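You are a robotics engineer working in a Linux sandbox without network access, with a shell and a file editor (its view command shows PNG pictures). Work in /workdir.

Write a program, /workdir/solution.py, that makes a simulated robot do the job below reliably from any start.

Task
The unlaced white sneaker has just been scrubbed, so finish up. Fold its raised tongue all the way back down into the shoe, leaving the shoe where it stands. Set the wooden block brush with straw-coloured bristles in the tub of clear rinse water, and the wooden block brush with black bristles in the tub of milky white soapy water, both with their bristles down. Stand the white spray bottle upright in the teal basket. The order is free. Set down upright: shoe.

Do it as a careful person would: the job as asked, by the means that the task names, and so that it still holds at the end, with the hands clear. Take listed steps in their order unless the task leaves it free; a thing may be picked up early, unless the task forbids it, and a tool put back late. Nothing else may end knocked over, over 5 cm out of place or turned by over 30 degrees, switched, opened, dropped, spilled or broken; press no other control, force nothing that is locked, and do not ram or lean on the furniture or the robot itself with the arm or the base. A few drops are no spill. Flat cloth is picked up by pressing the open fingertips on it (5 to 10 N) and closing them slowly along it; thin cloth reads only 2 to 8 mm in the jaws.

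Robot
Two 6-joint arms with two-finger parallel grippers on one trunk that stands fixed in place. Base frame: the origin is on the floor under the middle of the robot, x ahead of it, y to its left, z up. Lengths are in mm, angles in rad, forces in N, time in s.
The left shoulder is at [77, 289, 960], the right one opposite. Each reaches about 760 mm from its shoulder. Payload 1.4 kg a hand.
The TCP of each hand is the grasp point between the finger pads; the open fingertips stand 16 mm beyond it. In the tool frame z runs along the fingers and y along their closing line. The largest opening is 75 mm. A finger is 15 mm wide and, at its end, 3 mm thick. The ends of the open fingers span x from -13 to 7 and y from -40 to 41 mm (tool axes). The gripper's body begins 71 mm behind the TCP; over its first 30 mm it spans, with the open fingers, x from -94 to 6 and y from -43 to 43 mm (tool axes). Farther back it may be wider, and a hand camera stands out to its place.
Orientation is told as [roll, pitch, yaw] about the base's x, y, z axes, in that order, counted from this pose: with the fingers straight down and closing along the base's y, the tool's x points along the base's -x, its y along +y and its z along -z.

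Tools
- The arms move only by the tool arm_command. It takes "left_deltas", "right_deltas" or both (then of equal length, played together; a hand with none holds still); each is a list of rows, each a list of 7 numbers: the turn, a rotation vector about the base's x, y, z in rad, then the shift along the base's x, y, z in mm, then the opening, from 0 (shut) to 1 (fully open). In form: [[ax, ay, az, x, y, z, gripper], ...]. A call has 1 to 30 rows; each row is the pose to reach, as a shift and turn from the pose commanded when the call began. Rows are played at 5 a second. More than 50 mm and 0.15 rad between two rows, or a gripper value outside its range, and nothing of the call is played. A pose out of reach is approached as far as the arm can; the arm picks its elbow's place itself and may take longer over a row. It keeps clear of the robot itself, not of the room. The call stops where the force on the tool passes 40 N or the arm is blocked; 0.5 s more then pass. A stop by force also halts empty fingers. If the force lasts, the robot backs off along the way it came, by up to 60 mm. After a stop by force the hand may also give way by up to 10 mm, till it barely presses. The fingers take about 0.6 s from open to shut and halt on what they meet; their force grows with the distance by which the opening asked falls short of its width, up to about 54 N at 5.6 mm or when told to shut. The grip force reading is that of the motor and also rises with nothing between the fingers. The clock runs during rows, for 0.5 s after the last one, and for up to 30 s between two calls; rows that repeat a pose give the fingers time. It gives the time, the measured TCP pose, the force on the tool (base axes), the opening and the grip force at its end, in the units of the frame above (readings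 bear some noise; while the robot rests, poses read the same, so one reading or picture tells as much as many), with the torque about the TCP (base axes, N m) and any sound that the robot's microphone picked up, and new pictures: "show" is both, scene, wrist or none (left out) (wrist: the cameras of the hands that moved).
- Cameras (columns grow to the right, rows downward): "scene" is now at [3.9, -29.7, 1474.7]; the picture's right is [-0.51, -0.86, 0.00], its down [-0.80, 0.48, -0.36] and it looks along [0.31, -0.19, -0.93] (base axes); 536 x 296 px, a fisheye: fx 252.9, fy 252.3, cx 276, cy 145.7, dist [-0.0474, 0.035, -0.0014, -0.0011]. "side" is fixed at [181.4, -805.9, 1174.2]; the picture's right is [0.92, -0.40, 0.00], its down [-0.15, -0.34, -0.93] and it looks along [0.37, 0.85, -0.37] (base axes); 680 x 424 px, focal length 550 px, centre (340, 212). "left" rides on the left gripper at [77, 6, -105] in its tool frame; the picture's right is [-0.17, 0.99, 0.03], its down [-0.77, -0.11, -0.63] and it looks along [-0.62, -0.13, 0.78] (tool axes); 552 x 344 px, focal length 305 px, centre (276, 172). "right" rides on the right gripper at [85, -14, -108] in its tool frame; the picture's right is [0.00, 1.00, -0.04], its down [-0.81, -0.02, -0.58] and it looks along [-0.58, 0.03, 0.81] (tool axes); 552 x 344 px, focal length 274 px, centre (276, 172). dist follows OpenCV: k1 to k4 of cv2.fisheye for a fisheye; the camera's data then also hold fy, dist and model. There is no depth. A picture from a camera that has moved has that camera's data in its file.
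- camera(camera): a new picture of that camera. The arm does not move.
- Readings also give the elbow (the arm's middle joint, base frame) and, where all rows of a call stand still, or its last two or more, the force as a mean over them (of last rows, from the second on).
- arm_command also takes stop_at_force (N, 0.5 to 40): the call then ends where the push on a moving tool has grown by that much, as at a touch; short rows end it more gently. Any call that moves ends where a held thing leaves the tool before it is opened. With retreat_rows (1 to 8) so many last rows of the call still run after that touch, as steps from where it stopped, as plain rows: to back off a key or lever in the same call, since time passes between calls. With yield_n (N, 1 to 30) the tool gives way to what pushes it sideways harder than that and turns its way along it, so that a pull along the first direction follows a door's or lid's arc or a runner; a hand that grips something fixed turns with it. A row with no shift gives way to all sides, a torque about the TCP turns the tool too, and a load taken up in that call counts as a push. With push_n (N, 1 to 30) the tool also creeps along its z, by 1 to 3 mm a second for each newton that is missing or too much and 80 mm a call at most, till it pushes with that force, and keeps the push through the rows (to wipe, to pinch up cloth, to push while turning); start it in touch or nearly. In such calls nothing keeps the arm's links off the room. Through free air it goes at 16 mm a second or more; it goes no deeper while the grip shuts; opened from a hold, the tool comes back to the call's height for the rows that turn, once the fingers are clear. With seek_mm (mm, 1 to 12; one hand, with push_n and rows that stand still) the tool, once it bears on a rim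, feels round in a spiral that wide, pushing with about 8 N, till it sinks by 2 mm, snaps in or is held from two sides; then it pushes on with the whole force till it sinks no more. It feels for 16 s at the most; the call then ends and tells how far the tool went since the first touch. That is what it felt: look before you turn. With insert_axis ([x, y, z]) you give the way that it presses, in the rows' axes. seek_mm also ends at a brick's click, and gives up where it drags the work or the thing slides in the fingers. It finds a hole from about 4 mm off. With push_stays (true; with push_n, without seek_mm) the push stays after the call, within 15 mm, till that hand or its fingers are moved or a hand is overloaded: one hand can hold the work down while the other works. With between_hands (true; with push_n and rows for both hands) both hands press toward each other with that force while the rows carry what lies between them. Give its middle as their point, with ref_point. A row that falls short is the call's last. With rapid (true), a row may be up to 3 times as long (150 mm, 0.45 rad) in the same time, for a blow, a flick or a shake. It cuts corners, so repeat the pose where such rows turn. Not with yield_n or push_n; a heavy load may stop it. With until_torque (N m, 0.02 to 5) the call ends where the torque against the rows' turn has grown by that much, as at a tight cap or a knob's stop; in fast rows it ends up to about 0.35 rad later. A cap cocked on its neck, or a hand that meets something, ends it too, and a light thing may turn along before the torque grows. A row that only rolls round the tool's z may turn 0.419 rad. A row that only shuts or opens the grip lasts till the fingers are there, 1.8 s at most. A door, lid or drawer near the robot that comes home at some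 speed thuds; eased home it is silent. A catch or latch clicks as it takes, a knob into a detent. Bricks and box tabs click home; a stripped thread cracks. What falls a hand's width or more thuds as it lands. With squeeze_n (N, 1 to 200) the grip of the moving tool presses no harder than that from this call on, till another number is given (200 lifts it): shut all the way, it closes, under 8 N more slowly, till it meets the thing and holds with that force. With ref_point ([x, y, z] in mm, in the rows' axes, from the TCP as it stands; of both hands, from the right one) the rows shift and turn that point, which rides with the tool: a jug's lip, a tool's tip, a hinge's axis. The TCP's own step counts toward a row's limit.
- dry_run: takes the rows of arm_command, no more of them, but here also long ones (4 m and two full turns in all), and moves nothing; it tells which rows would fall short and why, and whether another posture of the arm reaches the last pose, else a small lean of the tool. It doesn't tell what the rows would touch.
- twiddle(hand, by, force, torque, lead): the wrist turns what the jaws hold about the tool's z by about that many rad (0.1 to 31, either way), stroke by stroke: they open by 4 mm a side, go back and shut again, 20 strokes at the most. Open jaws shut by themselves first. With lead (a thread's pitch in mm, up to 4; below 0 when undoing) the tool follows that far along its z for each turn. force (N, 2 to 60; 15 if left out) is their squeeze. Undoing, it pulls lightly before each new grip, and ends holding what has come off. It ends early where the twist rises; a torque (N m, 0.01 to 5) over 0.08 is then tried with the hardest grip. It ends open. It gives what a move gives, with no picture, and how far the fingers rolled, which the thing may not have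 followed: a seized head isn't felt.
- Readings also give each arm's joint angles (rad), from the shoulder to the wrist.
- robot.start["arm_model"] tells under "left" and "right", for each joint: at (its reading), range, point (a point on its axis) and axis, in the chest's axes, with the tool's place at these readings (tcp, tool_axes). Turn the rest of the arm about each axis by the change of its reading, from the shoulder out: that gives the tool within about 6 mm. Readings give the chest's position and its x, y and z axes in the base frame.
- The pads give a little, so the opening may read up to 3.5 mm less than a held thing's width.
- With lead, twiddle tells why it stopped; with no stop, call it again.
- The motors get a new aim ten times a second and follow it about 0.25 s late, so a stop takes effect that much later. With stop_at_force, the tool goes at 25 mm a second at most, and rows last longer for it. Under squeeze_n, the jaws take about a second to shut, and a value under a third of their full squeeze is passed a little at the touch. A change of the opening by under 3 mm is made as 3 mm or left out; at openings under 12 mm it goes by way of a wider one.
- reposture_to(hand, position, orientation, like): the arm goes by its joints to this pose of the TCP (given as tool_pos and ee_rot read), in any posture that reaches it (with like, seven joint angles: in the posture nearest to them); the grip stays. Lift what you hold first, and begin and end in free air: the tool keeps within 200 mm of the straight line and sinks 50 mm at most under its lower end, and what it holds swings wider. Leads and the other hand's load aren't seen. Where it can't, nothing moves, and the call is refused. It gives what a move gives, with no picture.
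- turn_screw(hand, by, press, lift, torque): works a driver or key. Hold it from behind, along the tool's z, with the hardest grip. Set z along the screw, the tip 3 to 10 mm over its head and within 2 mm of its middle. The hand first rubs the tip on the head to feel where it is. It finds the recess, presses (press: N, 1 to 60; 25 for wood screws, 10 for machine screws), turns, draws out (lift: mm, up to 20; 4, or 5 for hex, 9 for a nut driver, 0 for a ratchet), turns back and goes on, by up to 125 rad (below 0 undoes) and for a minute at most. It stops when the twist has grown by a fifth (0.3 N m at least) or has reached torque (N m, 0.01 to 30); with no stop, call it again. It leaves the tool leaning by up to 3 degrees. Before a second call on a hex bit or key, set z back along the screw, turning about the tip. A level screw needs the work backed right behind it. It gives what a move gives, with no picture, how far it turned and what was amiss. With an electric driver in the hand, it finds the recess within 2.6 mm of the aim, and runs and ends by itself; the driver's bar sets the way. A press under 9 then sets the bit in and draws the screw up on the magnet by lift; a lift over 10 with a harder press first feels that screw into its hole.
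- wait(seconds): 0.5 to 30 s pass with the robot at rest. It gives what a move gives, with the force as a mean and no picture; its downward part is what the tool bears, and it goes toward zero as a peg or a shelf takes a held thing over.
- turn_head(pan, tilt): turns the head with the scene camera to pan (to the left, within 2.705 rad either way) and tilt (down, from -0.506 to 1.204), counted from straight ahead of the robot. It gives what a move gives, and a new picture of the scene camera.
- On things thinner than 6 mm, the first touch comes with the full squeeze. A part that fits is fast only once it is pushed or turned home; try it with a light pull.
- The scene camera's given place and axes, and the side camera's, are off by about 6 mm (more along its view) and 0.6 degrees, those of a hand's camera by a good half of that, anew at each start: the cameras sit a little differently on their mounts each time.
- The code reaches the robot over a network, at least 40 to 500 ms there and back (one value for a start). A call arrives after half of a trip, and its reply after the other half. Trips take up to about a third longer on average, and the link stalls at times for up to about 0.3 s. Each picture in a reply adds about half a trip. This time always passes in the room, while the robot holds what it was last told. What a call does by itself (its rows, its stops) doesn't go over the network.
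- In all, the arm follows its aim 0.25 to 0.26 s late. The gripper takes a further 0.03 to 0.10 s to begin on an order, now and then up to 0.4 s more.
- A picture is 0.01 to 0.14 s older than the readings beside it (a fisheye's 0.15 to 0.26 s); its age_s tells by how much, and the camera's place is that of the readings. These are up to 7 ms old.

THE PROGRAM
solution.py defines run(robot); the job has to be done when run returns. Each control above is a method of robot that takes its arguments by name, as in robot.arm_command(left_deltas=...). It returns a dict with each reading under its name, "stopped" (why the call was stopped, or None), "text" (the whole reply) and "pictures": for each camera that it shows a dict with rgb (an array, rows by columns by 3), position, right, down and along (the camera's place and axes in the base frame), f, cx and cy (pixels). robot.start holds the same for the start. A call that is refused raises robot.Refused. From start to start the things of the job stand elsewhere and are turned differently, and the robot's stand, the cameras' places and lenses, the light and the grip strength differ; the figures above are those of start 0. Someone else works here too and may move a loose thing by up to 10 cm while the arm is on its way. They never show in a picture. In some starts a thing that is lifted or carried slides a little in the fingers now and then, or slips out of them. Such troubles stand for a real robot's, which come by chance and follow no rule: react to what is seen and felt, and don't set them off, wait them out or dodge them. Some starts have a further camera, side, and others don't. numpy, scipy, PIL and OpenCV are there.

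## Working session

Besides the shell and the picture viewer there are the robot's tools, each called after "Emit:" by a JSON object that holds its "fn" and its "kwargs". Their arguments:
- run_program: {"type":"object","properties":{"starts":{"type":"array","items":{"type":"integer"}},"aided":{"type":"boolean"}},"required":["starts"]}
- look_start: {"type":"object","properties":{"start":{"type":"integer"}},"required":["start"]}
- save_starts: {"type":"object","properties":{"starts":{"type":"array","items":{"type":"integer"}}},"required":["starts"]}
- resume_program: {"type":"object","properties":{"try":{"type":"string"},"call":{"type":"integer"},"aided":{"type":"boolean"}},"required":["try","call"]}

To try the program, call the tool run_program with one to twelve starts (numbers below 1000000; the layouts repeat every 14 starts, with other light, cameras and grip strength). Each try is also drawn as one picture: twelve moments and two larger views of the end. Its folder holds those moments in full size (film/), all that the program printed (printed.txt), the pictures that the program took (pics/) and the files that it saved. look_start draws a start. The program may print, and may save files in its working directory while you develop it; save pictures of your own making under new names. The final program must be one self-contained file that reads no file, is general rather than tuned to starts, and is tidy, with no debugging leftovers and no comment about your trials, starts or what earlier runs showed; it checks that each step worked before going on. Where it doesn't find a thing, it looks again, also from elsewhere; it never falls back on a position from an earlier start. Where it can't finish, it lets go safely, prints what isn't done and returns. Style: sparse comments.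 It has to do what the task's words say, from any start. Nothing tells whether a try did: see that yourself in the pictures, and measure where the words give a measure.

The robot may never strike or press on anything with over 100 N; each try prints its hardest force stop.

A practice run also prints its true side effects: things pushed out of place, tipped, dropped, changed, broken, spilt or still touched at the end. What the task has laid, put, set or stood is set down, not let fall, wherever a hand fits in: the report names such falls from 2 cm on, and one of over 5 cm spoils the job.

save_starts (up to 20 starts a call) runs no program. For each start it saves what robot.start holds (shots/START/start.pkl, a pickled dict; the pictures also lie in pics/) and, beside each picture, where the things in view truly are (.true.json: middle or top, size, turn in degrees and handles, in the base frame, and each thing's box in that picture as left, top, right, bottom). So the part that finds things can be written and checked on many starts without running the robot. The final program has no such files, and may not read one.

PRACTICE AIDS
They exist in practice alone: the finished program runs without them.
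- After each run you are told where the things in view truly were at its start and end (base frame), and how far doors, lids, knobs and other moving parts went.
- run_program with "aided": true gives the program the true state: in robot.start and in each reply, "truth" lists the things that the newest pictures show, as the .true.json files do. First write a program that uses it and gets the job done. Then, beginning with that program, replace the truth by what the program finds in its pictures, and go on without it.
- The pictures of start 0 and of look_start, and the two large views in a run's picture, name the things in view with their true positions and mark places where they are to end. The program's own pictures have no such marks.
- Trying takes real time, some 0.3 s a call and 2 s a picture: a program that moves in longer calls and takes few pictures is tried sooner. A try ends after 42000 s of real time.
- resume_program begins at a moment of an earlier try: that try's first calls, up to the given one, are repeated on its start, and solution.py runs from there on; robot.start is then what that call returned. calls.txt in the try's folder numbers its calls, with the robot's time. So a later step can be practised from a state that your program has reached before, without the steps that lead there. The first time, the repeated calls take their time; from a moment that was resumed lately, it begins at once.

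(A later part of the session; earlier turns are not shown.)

```bash
cd /workdir && cat src/e_plan.py
```

```text
# ---------------------------------------------------------------- planning

@dataclass(eq=False)
class Grip:
    """A way to hold a thing: the tool's pose in the thing's own frame."""
    side: str
    thing: Thing
    point: np.ndarray
    axes: np.ndarray
    opening: float = OPENING

    @classmethod
    def at(cls, side, thing, pose, opening=OPENING):
        return cls(side, thing, thing.local(pose[0]), thing.axes.T @ pose[1], opening)

    @property
    def width(self):
        return self.thing.size[abs(self.axes[:, 1]).argmax()]

    def pose(self, thing):
        return thing.place(self.point), thing.axes @ self.axes

    def carried(self, pose):
        axes = pose[1] @ self.axes.T
        return replace(self.thing, foot=pose[0] - axes @ self.point, axes=axes)

    def squared(self):
        """The grip once the fingers have centred the thing and laid themselves flat on it."""
        across = self.axes[:, 1] * [1, 1, 0] if self.thing.kind == "bottle" else np.round(self.axes[:, 1])
        across /= norm(across)
        off_centre = (self.point - self.thing.size[2] / 2 * UP) @ across
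        return replace(self, point=self.point - off_centre * across,
                       axes=rot(np.cross(self.axes[:, 1], across)) @ self.axes)

    def balls(self):
        return self.carried((np.zeros(3), np.eye(3))).balls()

    def approach(self, thing):
        """Poses on the way in: well over the thing, with the fingertips nearly at it, and the grasp."""
        pose = self.pose(thing)
        back = UP - pose[1][:, 2]
        tall = thing.kind == "bottle" and not thing.fallen
        return [shifted(pose, back / norm(back) * far) for far in ((115, 50, 0) if tall else (75, 36, 0))]


class Planner:
    """Chooses poses and ways for the hands among the known things."""

    def __init__(self, body, scene):
        self.body, self.scene = body, scene
        self.tried = []

    def reach(self, side, poses):
        return min(self.body.solve(side, *pose)[1] for pose in poses)

    def bearing(self, side, point):
        x, y, _ = point - self.body.chains[side].base
        return np.arctan2(y, x)

    def staleness(self, pose):
        """A cost for poses like those that were tried before."""
        return sum(8 * np.exp(-apart(pose, other) / 25) for other in self.tried)

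    def within_reach(self, side, pose):
        """The pose, leaning outward and drawn in as far as the arm needs."""
        bearing = self.bearing(side, pose[0])
        for step in range(14):
            eased = (pose[0] - 3 * step * heading(bearing),
                     rot(heading(bearing - np.pi / 2) * 2.5 * step * DEG) @ pose[1])
            if self.reach(side, [eased]) > 7:
                break
        return eased

    def station(self, side, radius, inward, tilt=0.0, twist=0.0):
        """A pose high over the table; angles in degrees, toward the robot's middle."""
        base, sign = self.body.chains[side].base, -SIDES[side] * DEG
        return (base + radius * heading(sign * inward) + 65 * UP,
                aim(sign * inward, tilt * DEG) @ rot([0, 0, -sign * twist]))

    def route(self, side, goal, balls):
        """The lowest way to the goal that keeps well clear of all things."""
        start, best = self.body.pose(side), (-np.inf,)
        for level in min(start[0][2], goal[0][2]) + np.arange(0, 300, 25):
            over = [self.within_reach(side, shifted(p, (level - p[0][2]) * UP)) if level > p[0][2] else p
                    for p in (start, goal)]
            path = [start] + line(start, over[0]) + self.body.swing(side, *over, 24) + line(over[1], goal)
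            gaps = np.minimum(self.scene.gaps(path, balls), self.scene.height(path, balls))
            points = np.array([point for point, _ in path])
            needed = np.minimum.reduce([gaps[0] + 0.2 * np.maximum(norm(points - points[0], axis=1) - 50, 0),
                                        gaps[-1] + 0.2 * np.maximum(norm(points - points[-1], axis=1) - 30, 0),
                                        np.full(len(path), 28)])
            spare = (gaps - needed).min()
            if spare > best[0] + 1:
                best = spare, path[1:], gaps.min() - min(gaps[0], gaps[-1], 6)
            if spare > -3:
                break
        if best[0] < -3: dbg('  route', side, best[0], best[2], level - self.scene.table)
        if best[2] < -4:
            raise Trouble("no free way for the hand")
        return best[1]

    def viewpoint(self, side, target, distance, bearing, slant):
        """A pose for a picture of the target, as nearly as may be along that bearing and slant."""
        outward, wish, ranked = self.bearing(side, target), aim(bearing, slant)[:, 2], []
        for yaw, tilt, roll in product(range(-100, 101, 20), range(-10, 41, 10), (-30, -15, 0, 15, 30)):
            axes = aim(outward + yaw * DEG, tilt * DEG, roll * DEG)
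            sight = axes @ [-0.41, 0, 0.91]
            for extra in (0, 40, 90):
                cost = norm(sight - wish) + abs(wrap(outward + yaw * DEG - bearing)) * 0.1 + extra / 300
                ranked.append((cost, (target - (distance + extra) * sight - axes @ [84, 0, -107], axes)))
        balls = hand_balls(OPENING)
        for _, pose in sorted(ranked, key=lambda entry: entry[0]):
            if norm(pose[0][:2]) > 300 and self.reach(side, [pose]) > 8:
                if self.scene.gaps([pose], balls) > 30 and self.scene.height([pose], balls) > 125:
                    return pose
        raise Trouble("no place to look from")

    def bottle_grips(self, side, bottle):
        """Ways to take the bottle, each with a cost and with a key that it shares with its mirror images."""
        height = bottle.size[2]
        tilts = np.r_[-135:-44:15, 30:136:15] if bottle.fallen else np.r_[15:51:5]
        for yaw, tilt in product(np.arange(0, 360, 15) * DEG, tilts * DEG):
            axes = aim(yaw, tilt)
            clear_of_button = 1 - (62 - 8 * abs(np.sin(tilt))) / np.cos(tilt) / height
            for share in [np.clip(clear_of_button, 0.56, 0.63)] if abs(tilt) < 80 * DEG else (0.2, 0.4, 0.56):
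                grip = Grip(side, bottle, share * height * UP + 4 * axes[:, 0], axes)
                pose = grip.pose(bottle)
                twist, skew = self.body.solve(side, *pose)[0][5], abs(pose[1][2, 1])
                cost = 2 * abs(twist) + 8 * abs(abs(tilt) - 35 * DEG) + 30 * skew + 4 * (share < 0.3)
                if skew < 0.6:
                    yield grip, cost, (tilt, share, yaw * bottle.fallen)

    def brush_grips(self, side, brush):
        length, width, height = brush.size
        spares = (34, 0), (22, 0), (14, 0), (22, -16), (22, 16)
        ways = product(brush.yaw + np.array([0, np.pi]), np.arange(15, 51, 5) * DEG, (0, 0.1, 0.2, 0.3), spares)
        for yaw, tilt, back, (spare, skew) in ways:
            point = brush.middle + (0.42 if brush.fallen else 0.3) * height * UP - back * length * heading(yaw)
            grip = Grip.at(side, brush, (point, aim(yaw, tilt, skew * DEG)), min(width + spare, OPENING))
            cost = 110 * back ** 2 + 8 * abs(tilt - 25 * DEG) + (34 - spare) ** 2 / 50 + abs(skew)
            yield grip, cost, (tilt, back, yaw * brush.fallen)

    def places_in(self, box, grip):
        """Tool poses that set the held thing down in a container, each with its merit."""
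        thing, side = grip.thing, grip.side
        own, outward = np.arctan2(-grip.axes[1, 0], -grip.axes[0, 0]), self.bearing(side, box.foot)
        if thing.kind == "bottle":
            ways = product(product((-0.2, -0.1, 0, 0.1, 0.2), (-0.12, 0, 0.12)), range(-30, 31, 15), [0])
            along, hand, enough = outward, hand_balls(grip.width + 16), 20
        else:
            ways = product(product((-0.07, -0.035, 0, 0.035, 0.07), [0]), range(-14, 15, 7), (0, 5, 10))
            along, hand, enough = outward + wrap(box.yaw - outward, np.pi), hand_balls(grip.width + 8), 12
        found = []
        for shares, turn, lean in ways:
            point, axes = grip.pose(thing.rested(box.place(np.r_[box.size[:2] * shares, FLOOR]), along + turn * DEG - own))
            pose = point, axes @ rot([0, -lean * DEG, 0])
            reach = self.reach(side, [pose, shifted(pose, 0.6 * box.size[2] * UP)])
            if reach > 4:
                found.append((min(reach, 14) / 3 - lean / 2 - abs(turn) / 30 - 5 * norm(shares), pose))
        if not found:
            return []
        poses = [shifted(pose, z * UP) for _, pose in found for z in (0, 25)]
        gaps = np.minimum(self.scene.gaps(poses, hand, thing.name), self.scene.height(poses, HAND_BODY) - 5)
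        walls = self.scene.gaps(poses[::2], grip.balls(), thing.name)
        return [(merit + min(gap, enough) + min(wall, enough) - self.staleness(pose), pose)
                for (merit, pose), gap, wall in zip(found, np.minimum(gaps[::2], gaps[1::2]), walls)
                if min(gap, wall) > -2]

    def places_on_table(self, grip):
        """The same for free spots on the table.

        A fallen brush is put on an edge, from which it settles a quarter turn on.
        A fallen bottle that cannot be stood up is laid with its head toward the arm.
        """
        thing, side, hand = grip.thing, grip.side, hand_balls(grip.width + 10)
        if not thing.fallen or thing.kind == "bottle":
            rolls = [0] + [90] * bool(thing.fallen)
        else:
            rolls = [-112, 112] if thing.axes[2, 2] < -0.7 else [22 * np.sign(thing.axes[2, 1])]
        spots = table_grid((450, 0), (120, 390), 30, self.scene.table).reshape(-1, 3)
        free = self.scene.gaps([(spot, np.eye(3)) for spot in spots], np.array([[0, 0, 30, 0]]), thing.name) > 80
        found = []
        for roll, spot in product(rolls, sorted(spots[free], key=lambda spot: norm(spot - thing.middle))[:40]):
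            for yaw in np.arange(0, 360, 15) * DEG:
                placed = thing.rested(spot, yaw, roll * DEG)
                pose, balls = grip.pose(placed), np.vstack([hand, grip.balls()])
                lift = max(6 - self.scene.height([pose], hand)[0], 0)
                if lift > (18 if roll else 3) or self.body.chains[side].inverse(*pose)[1] < 6:
                    continue
                way = [shifted(pose, lift * UP), shifted(pose, 50 * UP), shifted(pose, -40 * pose[1][:, 2])]
                reach, gap = self.reach(side, way), self.scene.gaps(way, balls, thing.name).min()
                if reach > 6 and gap > 12:
                    head_away = (roll == 90) * (2 + placed.axes[:, 2] @ heading(self.bearing(side, spot)))
                    merit = min(gap, 25) + min(reach, 30) / 3 - lift - 20 * head_away
                    found.append((merit - norm(spot - thing.middle) / 30 - self.staleness(pose), way[0]))
            if len(found) > 20:
                break
        return found

    def best_place(self, grip, box):
        places = self.places_in(box, grip) if box else self.places_on_table(grip)
        return max(places, key=lambda place: place[0], default=(-np.inf, None))

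    def best_grip(self, thing, box, room):
        """A grip with so much room round the hand, for bringing a thing into a container or else to a free spot."""
        grips = self.bottle_grips if thing.kind == "bottle" else self.brush_grips
        options, merits, best = [], {}, (-np.inf, None)
        for side in SIDES:
            for grip, cost, key in grips(side, thing):
                way = grip.approach(thing)[::2]
                reach = self.reach(side, way)
                if reach > 4:
                    hand = hand_balls(grip.opening)
                    gap = self.scene.gaps(line(*way), hand, thing.name).min()
                    if gap > room and self.scene.height(way, hand).min() > 3:
                        merit = min(gap, 18) + min(reach, 14) / 3 - cost - self.staleness(way[1])
                        options.append((merit, grip, (side, key)))
        for merit, grip, key in sorted(options, key=lambda option: -option[0]):
            if key not in merits:
                merits[key] = self.best_place(grip.squared(), box)[0]
            if merit + merits[key] > best[0]:
                best = merit + merits[key], grip
                info = grip.side, np.round(key[1], 2), grip.opening - grip.width, merit, merits[key]  #dbg
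                if not box:
                    break
        dbg('grip', thing.name, box and box.name, best[0], *(info if best[1] else ()))
        return best[1]

    def fold_way(self, shoe):
        """The hand, and its poses as the shut fingertips lead the tongue down along its arc."""
        inset = 0.25 * TONGUE_LENGTH * shoe.size[0]
        tips = [shoe.tongue_point(angle) - inset * UP if angle + TONGUE_SLOPE > np.pi / 2
                else shoe.tongue_point(angle, 0.75) for angle in np.linspace(max(RAISED), 0, 13)]
        tips = [tips[0] + 50 * UP - 40 * shoe.axes[:, 0], tips[0] - 25 * shoe.axes[:, 0]] + tips
        options = []
        for side, turn, tilt in product(SIDES, np.arange(-60, 61, 15) * DEG, np.arange(30, 66, 5) * DEG):
            axes = aim(shoe.yaw + turn, tilt)
            way = [(tip - axes @ [-10, 0, 15], axes) for tip in tips]
            reach, gap = self.reach(side, way), self.scene.gaps(way, hand_balls(12), "shoe").min()
            if reach > 4 and gap > 5:
                cost = 15 * abs(turn) + 15 * abs(tilt - 45 * DEG) + 40 * max(40 * DEG - tilt, 0) + self.staleness(way[-1])
                options.append((min(reach, 15) + min(gap, 25) - cost, side, way))
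        if not options:
            raise DeadEnd("no hand can get at the tongue")
        return max(options, key=lambda option: option[0])[1:]
```

```bash
cd /workdir && cat src/f_job.py
```

```text
# ---------------------------------------------------------------- the job

HOMES = {"bottle": "basket", "straw brush": "rinse tub", "black brush": "soapy tub"}
STATIONS = ((210, -20, 3, 20), (230, 25, 3, -25), (290, 50, 4, -35), (340, 15, 8, -15),
            (420, 28, 14, -32), (410, -8, 14, 28), (370, 5, 12, 85), (330, -15, 8, 60))
WORK_AREA = (510, 0), (320, 560)


class Job:

    def __init__(self, robot):
        self.body = Body(robot)
        self.scene = Scene(self.body.calibration)
        self.plan = Planner(self.body, self.scene)
        self.casts, self.grip, self.active = {}, None, None
        self.asides = cycle((0, -18, 9, -9))
        self.mishaps = Trouble, robot.Refused

    def move(self, side, poses, speed):
        if not self.body.follow(side, poses, speed):
            raise Trouble(self.body.reply["stopped"])

    def ease(self, side, pose):
        """Lowers the hand slowly to a pose close to things."""
        self.move(side, [shifted(pose, -3 * UP)], 60)
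        dbg('  miss', self.body.pose(side)[0] - pose[0], apart(self.body.pose(side), pose))
        if apart(self.body.pose(side), pose) > 15:
            raise Trouble("something holds the hand back")
        self.body.settle(side, pose[0])

    def travel(self, side, goal, speed=170):
        if self.active not in (side, None):
            self.park()
        self.active = side
        balls = np.vstack([hand_balls(self.body.opening[side])] + ([self.grip.balls()] if self.grip else []))
        for _ in range(3):
            self.move(side, self.plan.route(side, goal, balls), speed)
            if apart(self.body.pose(side), goal) < 20:
                return
        raise Trouble("the hand does not get to its place")

    def park(self):
        if self.active:
            self.travel(self.active, self.plan.station(self.active, 260, -55, 3))
            self.active = None

    def picture_from(self, side, pose):
        self.travel(side, pose)
        if self.body.opening[side] < OPENING:
            self.body.jaws(side, OPENING)
        return self.body.hand_view(side)

    def read(self, view):
        self.body.calibration.add([view])
        view.cast = self.casts[view.side]
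        return view

    def look_at(self, target, distance, turn=0.0, slant=25 * DEG):
        side = "left" if target[1] > 0 else "right"
        pose = self.plan.viewpoint(side, target, distance, self.plan.bearing(side, target) + turn, slant)
        return self.read(self.picture_from(side, pose))

    def tour(self):
        """Pictures of the whole table, from other places each time."""
        aside = next(self.asides)
        return [self.picture_from(side, self.plan.station(side, radius, inward + aside, tilt, twist - aside))
                for side in SIDES for radius, inward, tilt, twist in STATIONS]

    def calibrate(self):
        for side in SIDES:
            self.active, pose = side, self.body.pose(side)
            rise = max(self.plan.station(side, 0, 0)[0][2] - pose[0][2], 0)
            self.move(side, [self.plan.within_reach(side, p) for p in line(pose, shifted(pose, rise * UP), 8)], 90)
            self.park()
        views = self.tour()
        self.body.calibration.begin(views)
        self.casts = {side: colour_cast([view for view in views if view.side == side]) for side in SIDES}
        for view in views:
            view.cast = self.casts[view.side]
        return views

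    def survey(self):
        """Looks over the table; tells whether all things are known."""
        again = bool(self.casts)
        views = [self.read(view) for view in self.tour()] if again else self.calibrate()
        for names in KINDS.values():
            if not all(name in self.scene.things for name in names):
                self.scene.find(names, views, *WORK_AREA, fallen=again)
        self.tell('survey')  #dbg
        return self.scene.things.keys() == SIZES.keys()

    def locate(self, name):
        """Looks at a thing anew; if it is not where it was, seeks it nearby and then all over the table."""
        if name not in self.scene.things:
            self.survey()
            if name not in self.scene.things:
                raise DeadEnd("the %s was not found" % name)
        thing = self.scene.things[name]
        distance = 230 + thing.size.max() / 3
        views = [self.look_at(thing.middle, distance)]
        if name in self.scene.lost or not self.scene.confirm(name, views[0], 8 if self.scene.views[name] else 14):
            self.scene.lost.add(name)
            views += [self.look_at(thing.middle, distance + 60, turn, 35 * DEG) for turn in (-1.2, 0, 1.2)]
            if not self.scene.find_again(name, views, 200):
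                views += [self.read(view) for view in self.tour()]
                if not self.scene.find_again(name, views, 360):
                    raise DeadEnd("the %s was not found again" % name)
        self.tell(name)  #dbg
        return self.scene.things[name]

    def expect(self, side, name, refine=False):
        """Checks from where the hand is that a thing has not been moved."""
        view = self.read(self.body.hand_view(side))
        if not (self.scene.confirm(name, view, 10, 0.35) if refine else self.scene.shows(name, view, 12, 0.25)):
            self.scene.lost.add(name)
            raise Trouble("the %s is not where it was" % name)

    def holding(self):
        stop = self.body.reply["stopped"] or ""
        return "left the tool" not in stop and abs(self.body.width(self.grip.side) - self.grip.width) < 8

    def pick(self, grip):
        side, name = grip.side, grip.thing.name
        self.body.opening[side] = grip.opening
        hover = grip.approach(grip.thing)[0]
        self.travel(side, hover)
        self.expect(side, name, refine=True)
        thing = self.scene.things[name]
        try:
            for pose in grip.approach(thing)[1:]:
                self.ease(side, pose)
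                self.expect(side, name)
            if apart(self.body.pose(side), pose) > 9:
                raise Trouble("the hand does not get to the %s" % name)
            self.tell(name)  #dbg
            self.body.jaws(side, 0, squeeze_n=25)
            self.grip = Grip.at(side, thing, self.body.pose(side)).squared()
            del self.scene.things[name]
            if not self.holding():
                raise Trouble("the fingers did not close on the %s" % name)
        except self.mishaps:
            self.plan.tried.append(grip.pose(thing))
            if not self.grip:
                self.body.follow(side, [hover], 70)
            raise

    def check_load(self, box):
        """Looks whether the held thing has slid in the fingers, and whether its container is still below."""
        grip, view = self.grip, self.body.hand_view(self.grip.side)
        clear = view.clear.copy()
        view.clear[view.silhouette(grip.carried(self.body.pose(grip.side)).solids(), 25)] = 0
        self.read(view)
        if box and self.scene.sights(box, [view]) and not self.scene.shows(box.name, view, 20, 0.15):
            self.scene.lost.add(box.name)
            raise Trouble("the %s is not where it was" % box.name)
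        point, axes = self.body.pose(grip.side)
        thing, modes = grip.carried((point, axes)), np.zeros((4, 9))
        modes[:3, :3] = axes.T * [[5], [1], [5]]
        modes[3, :6] = 4 * DEG * np.r_[np.cross(axes[:, 1], thing.middle - point), axes[:, 1]]
        seen = fit(thing, [(view, clear)], modes, 12)
        dbg('  load', seen.score, seen.middle - thing.middle, rotvec(seen.axes @ thing.axes.T) @ axes[:, 1] / DEG)
        if seen.score > 0.4 and apart((seen.middle, seen.axes), (thing.middle, thing.axes)) > 7:
            self.grip = replace(Grip.at(grip.side, seen, (point, axes)), thing=grip.thing)

    def press_down(self, side, lowest):
        """Lowers the hand in small steps until it no longer follows; gives the height it has got to."""
        def lag():
            return read_pose(self.body.reply, side)[0][2] - self.body.commanded[side][0][2]

        limit = np.clip(lag(), 0, 7) + 7
        while lag() < limit and self.body.pose(side)[0][2] - lag() > lowest:
            if not self.body.command(side, [shifted(self.body.commanded[side], -4 * UP)] * 2):
                break
            lowest += 0.5
        return self.body.pose(side)[0][2]

    def set_down(self, box):
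        """Carries the held thing into a container, or without one to a free spot on the table."""
        side, depth = self.grip.side, box.size[2] if box else 20

        def place():
            pose = self.plan.best_place(self.grip, box)[1]
            if pose is None:
                raise Trouble("no place to set the %s down" % self.grip.thing.name)
            return pose

        over = self.plan.within_reach(side, shifted(place(), (depth + 26) * UP))
        self.travel(side, over, 110)
        if not self.holding():
            raise Trouble("the %s slipped out" % self.grip.thing.name)
        self.check_load(box)
        pose = place()
        try:
            for height in (0.6 * depth + 13, 15):
                self.ease(side, shifted(pose, height * UP))
            room = self.scene.height([pose], HAND_BODY)[0]
            rest = self.press_down(side, pose[0][2] - min(room, 28)) - pose[0][2]
            dbg('  rest', rest)
            if rest > 14 or not self.holding():
                raise Trouble("the %s did not come down as it should" % self.grip.thing.name)
        except self.mishaps:
            self.plan.tried.append(pose)
            raise
        self.let_go()
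        out = shifted(pose, 0.6 * depth * UP if box else -40 * pose[1][:, 2])
        self.move(side, [out, over if box else shifted(out, 40 * UP)], 70)

    def let_go(self):
        grip, self.grip = self.grip, None
        thing = grip.carried(self.body.pose(grip.side))
        roll = np.round(np.arctan2(thing.axes[2, 1], thing.axes[2, 2]) / (np.pi / 2)) * np.pi / 2
        self.scene.enter(self.scene.grounded(thing.rested(thing.middle, thing.yaw, roll)))
        self.body.jaws(grip.side, grip.width + (20 if thing.kind == "bottle" else 12))

    def recover(self):
        """After a mishap: sets down what is still held, and opens the hand."""
        for _ in range(3):
            if self.grip and self.holding():
                with suppress(*self.mishaps):
                    self.set_down(None)
        if self.grip:
            side, name = self.grip.side, self.grip.thing.name
            if self.holding():
                self.press_down(side, self.scene.table)
            self.let_go()
            self.scene.lost.add(name)
            self.body.follow(side, [self.plan.within_reach(side, shifted(self.body.pose(side), 60 * UP))], 70)

    def deliver(self, name):
        """Tells whether the thing stands in its container; if not, makes the next move toward that."""
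        home, things = HOMES[name], self.scene.things
        if not (name in things and home in things and things[home].holds(things[name])):
            self.locate(home)
        thing, box = self.locate(name), things[home]
        if box.holds(thing) and not thing.fallen:
            return True
        for room, target in product((8, 1), [box] * (thing.kind == "bottle" or not thing.fallen) + [None]):
            grip = self.plan.best_grip(thing, target, room)
            if grip:
                self.pick(grip)
                self.set_down(target)
                return False
        raise DeadEnd("no hand can take the %s" % name)

    def tongue_down(self, shoe):
        """Looks across the shoe, until all the upper part of the tongue's arc has been seen to be empty."""
        arc = np.array([[shoe.tongue_point(angle, share) for share in np.linspace(0.6, 0.8, 5)]
                        for angle in np.arange(30, 121, 5) * DEG])
        white = 1.0
        for slant, side in product((45, 30), ("right", "left")):
            bearing = shoe.yaw - SIDES[side] * np.sign(np.cos(shoe.yaw)) * np.pi / 2
            pose = self.plan.viewpoint(side, shoe.tongue_point(50 * DEG, 0.5), 290, bearing, slant * DEG)
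            view = self.read(self.picture_from(side, pose))
            hidden = 1 - view.sample(view.clear, arc)
            white = np.minimum(white, np.maximum(view.sample(view.colours().looks["grey"], arc), hidden))
            dbg('  tongue', side, slant, (white.mean(1) * 9).astype(int))
            if white.mean(1).max() < 0.7:
                return True
        return False

    def fold(self):
        """Tells whether the tongue is down; if not, folds it."""
        shoe = self.locate("shoe")
        if shoe.tongue == FOLDED:
            if self.tongue_down(shoe):
                return True
            shoe.tongue = RAISED
        if PROBE: self.tongue_down(shoe)  #dbg
        side, way = self.plan.fold_way(shoe)
        self.body.opening[side] = 12
        self.travel(side, way[0])
        self.move(side, way[1:2], 70)
        self.expect(side, "shoe")
        self.plan.tried.append(way[-1])
        self.move(side, way[2:], 60)
        rest = self.press_down(side, way[-1][0][2] - 30) - way[-1][0][2]
        dbg('  rest', rest)
        self.move(side, [self.plan.within_reach(side, shifted(way[-1], 60 * UP))], 70)
        if rest > 18:
            raise Trouble("the tongue did not go all the way down")
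        shoe.tongue = FOLDED
        return False

    def achieve(self, step, tries):
        """Repeats a step until it finds its work done; gives None, or else what stands in the way."""
        reason = "it did not work out"
        for _ in range(tries):
            try:
                if step():
                    return None
            except self.mishaps as mishap:
                dbg('MISHAP', mishap)
                reason = str(mishap)
                with suppress(*self.mishaps):
                    self.recover()
                if isinstance(mishap, DeadEnd):
                    break
        return reason

    def tell(self, what):  #dbg
        tell(self, what)  #dbg


def run(robot):
    job = Job(robot)
    job.achieve(job.survey, 3)
    steps = {"the bottle in the basket": partial(job.deliver, "bottle"), "the tongue folded down": job.fold}
    for name in ("straw brush", "black brush"):
        steps["the %s in the %s" % (name, HOMES[name])] = partial(job.deliver, name)
    for repeat in range(3):
        reasons = {goal: job.achieve(step, 7) for goal, step in steps.items()}
        if repeat and not any(reasons.values()):
            break
    with suppress(*job.mishaps):
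        job.park()
    for goal, reason in reasons.items():
        if reason:
            print("Not done: %s (%s)." % (goal, reason))
```

```bash
cd /workdir && cat src/c0_things.py src/c1_find.py
```

```text
# ---------------------------------------------------------------- things

def ring(z, length, width, radius, x=0):
    turns = np.radians(np.repeat(np.arange(4), 4) * 90 + np.tile([0, 30, 60, 90], 4))
    corners = np.repeat([(1, 1), (-1, 1), (-1, -1), (1, -1)], 4, 0) * [length / 2 - radius, width / 2 - radius]
    return np.c_[corners + radius * np.c_[np.cos(turns), np.sin(turns)] + [x, 0], np.full(16, z)]


def loft(*rings):
    return np.vstack([ring(*values) for values in rings])


KINDS = {"basket": ["basket"], "shoe": ["shoe"], "tub": ["rinse tub", "soapy tub"], "bottle": ["bottle"],
         "brush": ["straw brush", "black brush"]}
# Usual sizes beside a table of usual height. A shoe's x points to its heel.
USUAL_TABLE = 730.0
SIZES = {"straw brush": (101.5, 33.5, 35.7), "black brush": (98.5, 35.7, 34), "rinse tub": (167, 108.5, 62.5),
         "soapy tub": (170, 118, 58.6), "basket": (233, 156, 121), "bottle": (49, 49, 167), "shoe": (271, 104, 105)}
# The parts that show well, as convex solids by the colour that marks them.
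SHAPES = {
    "straw brush": {"wood": [loft((21.7, 101, 33.5, 4), (35, 101, 33.5, 4))]},
    "black brush": {"wood": [loft((22.7, 98, 35.5, 4), (33, 98, 35.5, 4))]},
    "rinse tub": {"grey": [loft((10, 132.5, 91, 18.5), (11, 132.5, 91, 18.5))],
                  "rim": [loft((55.5, 175, 121.5, 22), (56.5, 175, 121.5, 22))]},
    "soapy tub": {"white": [loft((14, 146, 101.5, 20), (15, 146, 101.5, 20))],
                  "rim": [loft((51.7, 175, 127, 21.5), (52.7, 175, 127, 21.5))]},
    "basket": {"teal": [loft((1, 203, 126.5, 22), (118.5, 232.5, 156.5, 31.5))]},
    "bottle": {"white": [loft((2, 50, 50, 24.8), (113, 50, 50, 24.8), (123, 39, 39, 19.3))],
               "dark": [loft((127, 26.3, 26.3, 13), (141.4, 26.3, 26.3, 13))]},
    "shoe": {"white": [loft((14, 173, 97, 48, -45), (32.5, 145, 93, 46, -63.5), (91.5, 39, 54, 18, 35.5)),
                       loft((10, 174, 86, 39, 49), (91.5, 39, 54, 18, 35.5), (96.7, 37.5, 43.5, 18, 108))]},
}
# Bristles and tub walls, which hardly show while the thing is upright.
HIDDEN = {"brush": [loft((1, 94, 31, 5), (21, 90, 29, 5))], "tub": [loft((1, 134, 84, 15), (52, 154, 102, 18))]}
BRUSH_ON_BACK = {"bristle": [loft((2, 90, 28, 6), (33, 93, 34, 6))]}
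# Inner wall of a container, inward from its outline, at the rim and at the floor (shares of its width).
WALLS = {"tub": (0.075, 0.16), "basket": (0.03, 0.11)}
FLOOR = 4.0
# The tongue, in shares of the shoe's length.
TONGUE_ROOT, TONGUE_LENGTH = np.array([-0.194, 0, 0.26]), 0.4
TONGUE_SLOPE, FOLDED, RAISED = 28 * DEG, (0.0,), (90 * DEG, 115 * DEG)


@dataclass(eq=False)
class Thing:
    """A thing's name, the middle of its foot, its axes and sizes, and how well pictures bear it out."""
    name: str
    foot: np.ndarray
    axes: np.ndarray
    size: np.ndarray
    tongue: tuple = ()
    score: float = 0.0

    def place(self, points):
        return self.foot + np.asarray(points) @ self.axes.T

    def local(self, points):
        return (points - self.foot) @ self.axes

    @property
    def kind(self):
        return self.name.split()[-1]

    @property
    def middle(self):
        return self.place(self.size[2] / 2 * UP)

    @property
    def top(self):
        return self.place(self.size[2] * UP)

    @property
    def yaw(self):
        return np.arctan2(self.axes[1, 0], self.axes[0, 0])

    @property
    def fallen(self):
        return self.axes[2, 2] < np.cos(15 * DEG)

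    @property
    def lowest(self):
        x, y, z = abs(self.axes[2]) * self.size / 2
        return self.middle[2] - z - (np.hypot(x, y) if self.kind == "bottle" else x + y)

    def rested(self, spot, yaw, roll=0.0):
        """The thing as it rests on a spot, rolled over about its x."""
        turned = replace(self, axes=rot([0, 0, yaw]) @ rot([roll, 0, 0]))
        return replace(turned, foot=self.foot + spot - np.r_[turned.middle[:2], turned.lowest])

    def changed(self, change):
        """The thing shifted, turned about its middle and grown (three numbers each)."""
        axes = rot(change[3:6]) @ self.axes
        foot = self.middle + change[:3] - axes[:, 2] * self.size[2] / 2
        return replace(self, foot=foot, axes=axes, size=self.size * np.exp(change[6:]))

    def upended(self):
        """A bottle with its body in the same place, but with the head at the other end."""
        return replace(self, foot=self.place(0.73 * self.size[2] * UP), axes=self.axes * [-1, 1, -1])

    def scaled(self, solids):
        return [self.place(solid * self.size / SIZES[self.name]) for solid in solids]

    def parts(self):
        parts = SHAPES[self.name]
        if self.kind == "brush" and self.axes[2, 2] < 0.7:
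            parts = {**parts, "bristle": HIDDEN["brush"]} if self.axes[2, 2] > -0.7 else BRUSH_ON_BACK
        return {cue: self.scaled(solids) for cue, solids in parts.items()}

    def solids(self):
        solids = self.scaled(sum(SHAPES[self.name].values(), HIDDEN.get(self.kind, [])))
        across = 0.1 * self.size[0] * self.axes[:, 1]
        tongue = [self.tongue_point(angle, share) + sign * across
                  for angle, share, sign in product(self.tongue, (0, 1), (-1, 1))]
        return solids + [np.array(tongue)] * bool(tongue)

    def covers(self, point):
        return all(abs(self.local(np.r_[point[:2], self.middle[2]]) / self.size - UP / 2) < 0.5)

    def holds(self, other):
        return (self.kind in WALLS and other.kind in ("brush", "bottle") and self.covers(other.middle)
                and other.lowest < self.top[2])

    def clashes(self, other):
        return (self.covers(other.middle) or other.covers(self.middle)) and not (self.holds(other) or other.holds(self))

    def distance(self, points):
        local = self.local(points)
        length, width, height = self.size
        radius = width * {"bottle": 0.5, "shoe": 0.48, "basket": 0.18, "tub": 0.18}.get(self.kind, 0.1)
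        corner = abs(local[..., :2]) - self.size[:2] / 2 + radius
        aside = norm(np.maximum(corner, 0), axis=-1) + np.minimum(corner.max(-1), 0) - radius
        if self.kind in WALLS:
            rim, floor = np.array(WALLS[self.kind]) * width
            aside = np.maximum(aside, -aside - np.interp(local[..., 2], [0, height], [floor, rim]))
        if self.kind == "shoe":
            height = height * np.interp(local[..., 0] / length, [-0.5, -0.2, 0.05], [0.42, 0.68, 1.0])
        beyond = np.maximum(local[..., 2] - height, -local[..., 2])
        gap = np.hypot(np.maximum(aside, 0), np.maximum(beyond, 0)) + np.minimum(np.maximum(aside, beyond), 0)
        for angle, share in product(self.tongue, (0.4, 0.65, 0.9)):
            gap = np.minimum(gap, norm(points - self.tongue_point(angle, share), axis=-1) - 0.075 * length)
        return gap

    def tongue_point(self, angle, share=1.0):
        """A point along the shoe's tongue when that is raised by angle."""
        slope = angle + TONGUE_SLOPE
        reach = TONGUE_LENGTH * share * np.array([np.cos(slope), 0, np.sin(slope)])
        return self.place(self.size[0] * (TONGUE_ROOT + reach))

    def balls(self):
        """A brush or bottle as small balls along its edges."""
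        if self.kind == "bottle":
            rim = [heading(a) / 2 for a in np.arange(8) * np.pi / 4]
            shares = [p * wide + z * UP for p in rim for z, wide in ((0, 1), (0.35, 1), (0.7, 1), (1, 0.4))]
        else:
            shares = list(product((-0.5, 0, 0.5), (-0.5, 0.5), (0, 1)))
        points = self.place(np.array(shares) * (self.size - 6) + 3 * UP)
        return np.c_[points, np.full(len(points), 3.0)]


# The hand's body and camera as balls (x, y, z, radius) in the tool frame.
HAND_BODY = np.array([(x, y, -76, 13) for x, y in product((-5, -44, -84), (-46, -16, 16, 46))]
                     + [(-44, 0, -125, 36), (-44, 0, -166, 38), (-80, 0, -170, 34)]
                     + [(x, 0, -116, 8) for x in (10, 35, 60)] + [(90, y, -115, 15) for y in (-9, 9)], float)


def hand_balls(width):
    balls = list(HAND_BODY)
    for z, far, half in ((13, -10, 2.5), (3, -17, 3), (-8, -26, 4.5), (-20, -37, 6), (-33, -53, 8.5),
                         (-46, -72, 11), (-60, -88, 11)):
        for x, sign in product(np.linspace(7 - half, far, 3), (-1, 1)):
            balls.append((x, sign * (width / 2 + half), z, half))
    return np.array(balls, float)


# ---------------------------------------------------------------- finding things

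def freedom(shift=0.0, rise=0.0, turn=0.0, tilt=0.0, growth=0.0):
    """The changes (as for Thing.changed) that a fit may make, each as large as is likely."""
    modes = np.vstack([np.diag([shift, shift, rise, tilt * DEG, tilt * DEG, turn * DEG] + [0.3 * growth] * 3),
                       np.r_[np.zeros(6), [growth] * 3]])
    return modes[modes.any(1)]


def pooled(readings):
    """The mean of values that were each read from a region (a mask) of a picture."""
    weights = [region.sum() ** 0.5 for _, region in readings]
    return sum(value * weight for (value, _), weight in zip(readings, weights)) / (sum(weights) + 1)


def regions(thing, view):
    """Masks of where the thing's colours should show in a view."""
    if thing.kind != "brush":
        return {cue: view.silhouette(solids) for cue, solids in thing.parts().items()}
    bristle, wood = (view.silhouette([solid]) for solid in thing.solids())
    if thing.local(view.origin)[2] > 0.62 * thing.size[2]:
        return {"wood": wood, "bristle": bristle & ~view.silhouette(thing.solids()[1:], 2)}
    return {"wood": wood & ~view.silhouette(thing.solids()[:1], 2), "bristle": bristle}


def colour_share(thing, sights):
    """How much of the thing has the colour that it should have."""
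    readings, cues = [], thing.parts().keys() - {"rim"}
    for view, clear in sights:
        for cue, region in regions(thing, view).items():
            region = region & (clear > 0)
            if cue in cues and region.any():
                readings.append((view.colours().looks[cue][region].mean(), region))
    return pooled(readings)


def paleness(thing, sights):
    """About 1 for straw-coloured bristles and for water as white as its tub, -1 for black and for clear."""
    readings = []
    for view, clear in sights:
        first, second = (region & (clear > 0) for region in regions(thing, view).values())
        around = view.silhouette(thing.solids(), 24) & ~view.silhouette(thing.solids(), 6) & (clear > 0)
        if thing.kind == "brush" and min(second.sum(), around.sum()) > 25:
            warmth = view.colours().warmth[second].mean() - np.median(view.colours().warmth[around])
            readings.append(((warmth + 0.48 * (not thing.fallen)) / 0.4, second))
        water, walls = first & second, view.silhouette(thing.solids()) & (clear > 0) & ~first
        if thing.kind == "tub" and min(water.sum(), walls.sum(), around.sum()) > 100:
            light = view.colours().light
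            table, rim = np.percentile(light[around], 30), np.percentile(light[walls], 93)
            readings.append(((np.median(light[water]) - rim + 0.02) / (0.12 * max(rim - table, 0.3)), water))
    return pooled(readings)


def ribbing(bottle, sights):
    """How much fine pattern there is where the bottle's ribbed head should be."""
    heads = [(view, regions(bottle, view)["dark"] & (clear > 0)) for view, clear in sights]
    return pooled([(view.colours().ripple[head].mean(), head) for view, head in heads if head.any()])


def fit(thing, sights, modes, reach):
    """The thing fitted to the pictures, from up to reach (mm) away."""
    values, support = fit_outline(lambda v: thing.changed(v @ modes).parts(), len(modes), sights,
                                  np.geomspace(reach, 4, 6))
    thing = thing.changed(values @ modes)
    visible = 0.75 if thing.parts().keys() == {"wood", "bristle"} else 1
    return replace(thing, score=support / visible * (0.4 + 0.6 * colour_share(thing, sights)))


def look_map(sights, cue, grid):
    """How much of a colour the pictures show at points in the room."""
    total, weights = 0.0, 0.1
    for view, clear in sights:
        pixels, rays = view.project(grid), view.origin - grid
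        weight = pick(clear, pixels) * np.maximum(rays[..., 2] / norm(rays, axis=-1), 0) ** 3
        total, weights = total + weight * pick(view.colours().looks[cue], pixels), weights + weight
    return np.float32(total / weights)


def section(solids, height, cell, radius):
    """A mask of the solids' level cut, with the origin at its middle."""
    mask = np.zeros((2 * radius + 1,) * 2, np.uint8)
    for solid in solids:
        below, above = solid[solid[:, 2] <= height, None], solid[solid[:, 2] > height]
        cuts = below + (above - below) * (height - below[..., 2:]) / (above - below)[..., 2:]
        if cuts.size:
            corners = (cuts.reshape(-1, 3)[:, 1::-1] / cell + radius) * 16
            cv2.fillConvexPoly(mask, cv2.convexHull(corners.astype(np.int32)), 1, shift=4)
    return mask


def headings(kind, roll):
    """The directions that a thing of this kind can be told to have."""
    period = 360 if kind == "shoe" or abs(np.sin(roll)) > 0.5 else 1 if kind == "bottle" else 180
    return np.arange(0, period, 6) * DEG


def likely_spots(model, roll, sights, area, count):
    """The spots of the area (a grid) where the colours agree best with level cuts through the model."""
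    cell = norm(area[1, 0] - area[0, 0])
    radius, maps, best = int(norm(model.size) / 2 / cell) + 4, {}, -np.inf
    for yaw in headings(model.kind, roll)[::2]:
        merit = 0
        for (cue, solids), share in product(model.rested(np.zeros(3), yaw, roll).parts().items(), (0.08, 0.87)):
            levels = np.vstack(solids)[:, 2]
            height = levels.min() + share * np.ptp(levels)
            if (cue, share) not in maps:
                maps[cue, share] = look_map(sights, cue, area + height * UP)
            inside = section(solids, height, cell, radius)
            around = cv2.dilate(inside, disc(7)) - inside
            if cue == "rim":
                inside -= cv2.erode(inside, disc(7))
            kernel = inside / inside.sum() - 0.8 * around / around.sum()
            merit += cv2.filter2D(maps[cue, share], -1, kernel) * (0.4 if cue == "dark" else 1)
        best = np.maximum(best, merit)
    for _ in range(count):
        spot = area[np.unravel_index(best.argmax(), best.shape)]
        best[norm(area - spot, axis=-1) < 0.45 * model.size.max()] = -np.inf
        yield spot


def sweep(model, roll, sights, spot):
    """The model put down round the spot in the way that lays most of its outline on edges."""
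    cell = 2 + model.size[1] / 30
    shifts = table_grid((0, 0), 11 * cell, cell, 0).reshape(-1, 1, 3)
    yaws = headings(model.kind, roll)
    trials = [model.rested(spot, yaw, roll).parts() for yaw in yaws]
    merits = np.zeros((len(yaws), len(shifts)))
    for (view, clear), cue in product(sights, trials[0]):
        scale = view.focal / norm(spot - view.origin)
        slopes = view.slopes(cue, 0.7 * cell * scale) * clear[..., None]
        for merit, parts in zip(merits, trials):
            blend, normals = view.outline(parts[cue], 2.2 * cell * scale)
            if len(blend):
                falls = -(view.sample(slopes, blend @ np.vstack(parts[cue]) + shifts) * normals).sum(2)
                merit += np.maximum(falls, -0.2).sum(1)
    turn, shift = np.unravel_index(merits.argmax(), merits.shape)
    return model.rested(spot + shifts[shift, 0], yaws[turn], roll)


class Scene:
    """The things on the table as far as they are known, each with the views that show it there."""

    ROLLS = {"brush": [90, 180], "bottle": [30, 60, 90]}
    PALE = {"straw brush": 1, "black brush": -1, "soapy tub": 1, "rinse tub": -1}

    def __init__(self, calibration):
        self.calibration = calibration
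        self.things, self.views, self.lost = {}, {}, set()

    @property
    def table(self):
        return self.calibration.table

    def enter(self, thing, views=()):
        self.things[thing.name], self.views[thing.name] = thing, list(views)
        self.lost.discard(thing.name)

    def others(self, thing):
        return [other for name, other in self.things.items() if name not in self.lost | {thing.name}]

    def gaps(self, poses, balls, skip=None):
        """For each pose, the least distance of the balls (tool frame) from the things."""
        centres = np.array([point + balls[:, :3] @ axes.T for point, axes in poses])
        gap = np.full(centres.shape[:2], 999.0)
        for name, thing in self.things.items():
            if name in self.lost:
                height = 2 * (thing.middle[2] - thing.lowest)
                thing = Thing("place", np.r_[thing.middle[:2], self.table], np.eye(3),
                              np.r_[[thing.size.max() + 140] * 2, height + 80 * bool(thing.tongue)])
            if name != skip:
                gap = np.minimum(gap, thing.distance(centres))
        return (gap - balls[:, 3]).min(1)

    def height(self, poses, balls):
        """The same from the table."""
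        return np.array([point[2] + (balls[:, :3] @ axes[2] - balls[:, 3]).min() for point, axes in poses]) - self.table

    def holder(self, thing):
        return next((other for other in self.others(thing) if other.holds(thing)), None)

    def believable(self, thing, least=0.4):
        """Less is asked of a thing in the shade of a container."""
        return thing.score > least * (0.7 if self.holder(thing) else 1)

    def grounded(self, thing):
        ground = self.table + FLOOR * bool(self.holder(thing))
        return replace(thing, foot=thing.foot + (ground - thing.lowest) * UP)

    def sights(self, thing, views):
        """The views that show the thing, best first, each with a mask of where nothing hides it."""
        ranked, corners = [], np.vstack(thing.solids())
        for view in views:
            if ((corners - view.origin) @ view.axes)[:, 2].min() < 15:
                continue
            clear, below = view.clear.copy(), np.r_[view.origin[:2], thing.middle[2]]
            for other in self.others(thing):
                if other.holds(thing):
                    mouth = other.parts().popitem()[1][0][-16:]
                    clear[view.silhouette(other.solids()) & ~view.silhouette([mouth])] = 0
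                elif thing.holds(other) or other.distance(below) < thing.distance(below):
                    clear[view.silhouette(other.solids(), 2)] = 0
            share = view.sample(clear, corners[None]).mean()
            if share > 0.1:
                ranked.append((share / norm(thing.middle - view.origin), view, clear))
        return [entry[1:] for entry in sorted(ranked, key=lambda entry: -entry[0])]

    def weighed(self, thing, sights):
        """The thing with its score weighed by what tells it from its look-alike, and by the number of views."""
        evidence = 0.0
        if thing.name in self.PALE and not self.holder(thing):
            evidence = self.PALE[thing.name] * paleness(thing, sights)
        elif thing.kind == "bottle" and thing.fallen:
            evidence = (ribbing(thing, sights) - ribbing(thing.upended(), sights)) / 0.2
        return replace(thing, score=thing.score * (1 + 0.15 * np.tanh(evidence)) * min(len(sights) / 3, 1))

    def candidates(self, name, views, area, fallen):
        """The believable fits of a thing in an area."""
        known = self.things.get(name)
        model = known or Thing(name, np.zeros(3), np.eye(3), np.array(SIZES[name]) * self.table / USUAL_TABLE,
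                               RAISED * (name == "shoe"))
        masks = [solid for other in self.others(model) for solid in other.solids()
                 if other.kind not in WALLS or SHAPES[other.name].keys() & SHAPES[name].keys()]
        free = [(view, view.clear & ~view.silhouette(masks)) for view in views]
        found = []
        for roll in np.radians([0] + self.ROLLS.get(model.kind, []) * fallen):
            fits = []
            for spot in likely_spots(model, roll, free, area, 5):
                if any(thing.score > 0.55 and thing.covers(spot) for thing in fits):
                    continue
                guess = sweep(model, roll, self.sights(model.rested(spot, 0, roll), views)[:5], spot)
                sights = self.sights(guess, views)
                modes = freedom(8, 1.5, 6, 5 * bool(roll), 0.03 * (not known))
                guesses = [replace(guess, size=guess.size * scale) for scale in ([1] if known else [0.95, 1, 1.05])]
                guesses += [guess.upended()] * bool(name == "bottle" and roll > 80 * DEG)
                trials = [self.weighed(fit(self.grounded(guess), sights, modes, 9), sights) for guess in guesses]
                fits.append(max(trials, key=lambda trial: trial.score))
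            dbg('  fits', name, roll, *['%.2f@%d,%d' % (t.score, *t.middle[:2]) for t in fits])
            found += [thing for thing in fits if self.believable(thing)
                      and not any(thing.clashes(other) for other in self.others(thing))]
        return found

    def find(self, names, views, centre, half, fallen):
        """Seeks the things round a centre, all at once, and with fallen also as toppled over."""
        area = table_grid(centre[:2], half, 4, self.table)
        options = [self.candidates(name, views, area, fallen) + [None] for name in names]
        choices = [[thing for thing in choice if thing] for choice in product(*options)]
        choices = [choice for choice in choices if not any(a.clashes(b) for a, b in combinations(choice, 2))]
        for thing in max(choices, key=lambda choice: sum(thing.score for thing in choice)):
            self.enter(thing, views)

    def find_again(self, name, views, half):
        """Seeks a lost thing round its last place, together with its look-alike if that has left its own."""
        thing = self.things[name]
        for other in self.others(thing):
            sights = self.sights(other, views)
            if other.kind == thing.kind and sights and fit(other, sights, freedom(8, 2, 4), 10).score < 0.3:
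                self.lost.add(other.name)
        self.find([each for each in KINDS[thing.kind] if each in self.lost], views, thing.middle, half, fallen=True)
        return name not in self.lost

    def shows(self, name, view, leeway, least):
        """The thing as a new view has it, if that is about where it should be."""
        thing = self.grounded(self.things[name])
        seen = fit(thing, self.sights(thing, [view]), freedom(leeway, 2, leeway / 2), 1.3 * leeway)
        dbg('  shows', name, seen.score, seen.middle - thing.middle, wrap(seen.yaw - thing.yaw) / DEG)
        return seen if self.believable(seen, least) and norm((seen.middle - thing.middle)[:2]) < leeway else None

    def confirm(self, name, view, leeway=8.0, least=0.4):
        """Tells whether a new view shows the thing where it should be, and if so refines its place."""
        seen = self.shows(name, view, leeway, least)
        if seen:
            self.enter(seen, self.views[name] + [view])
            sights = self.sights(seen, self.views[name])[:8]
            modes = freedom(4, 1.5, 3, 3 * seen.fallen, 0.015 * (len(sights) > 3))
            self.things[name] = fit(self.grounded(seen), sights, modes, 6)
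        return bool(seen)
```

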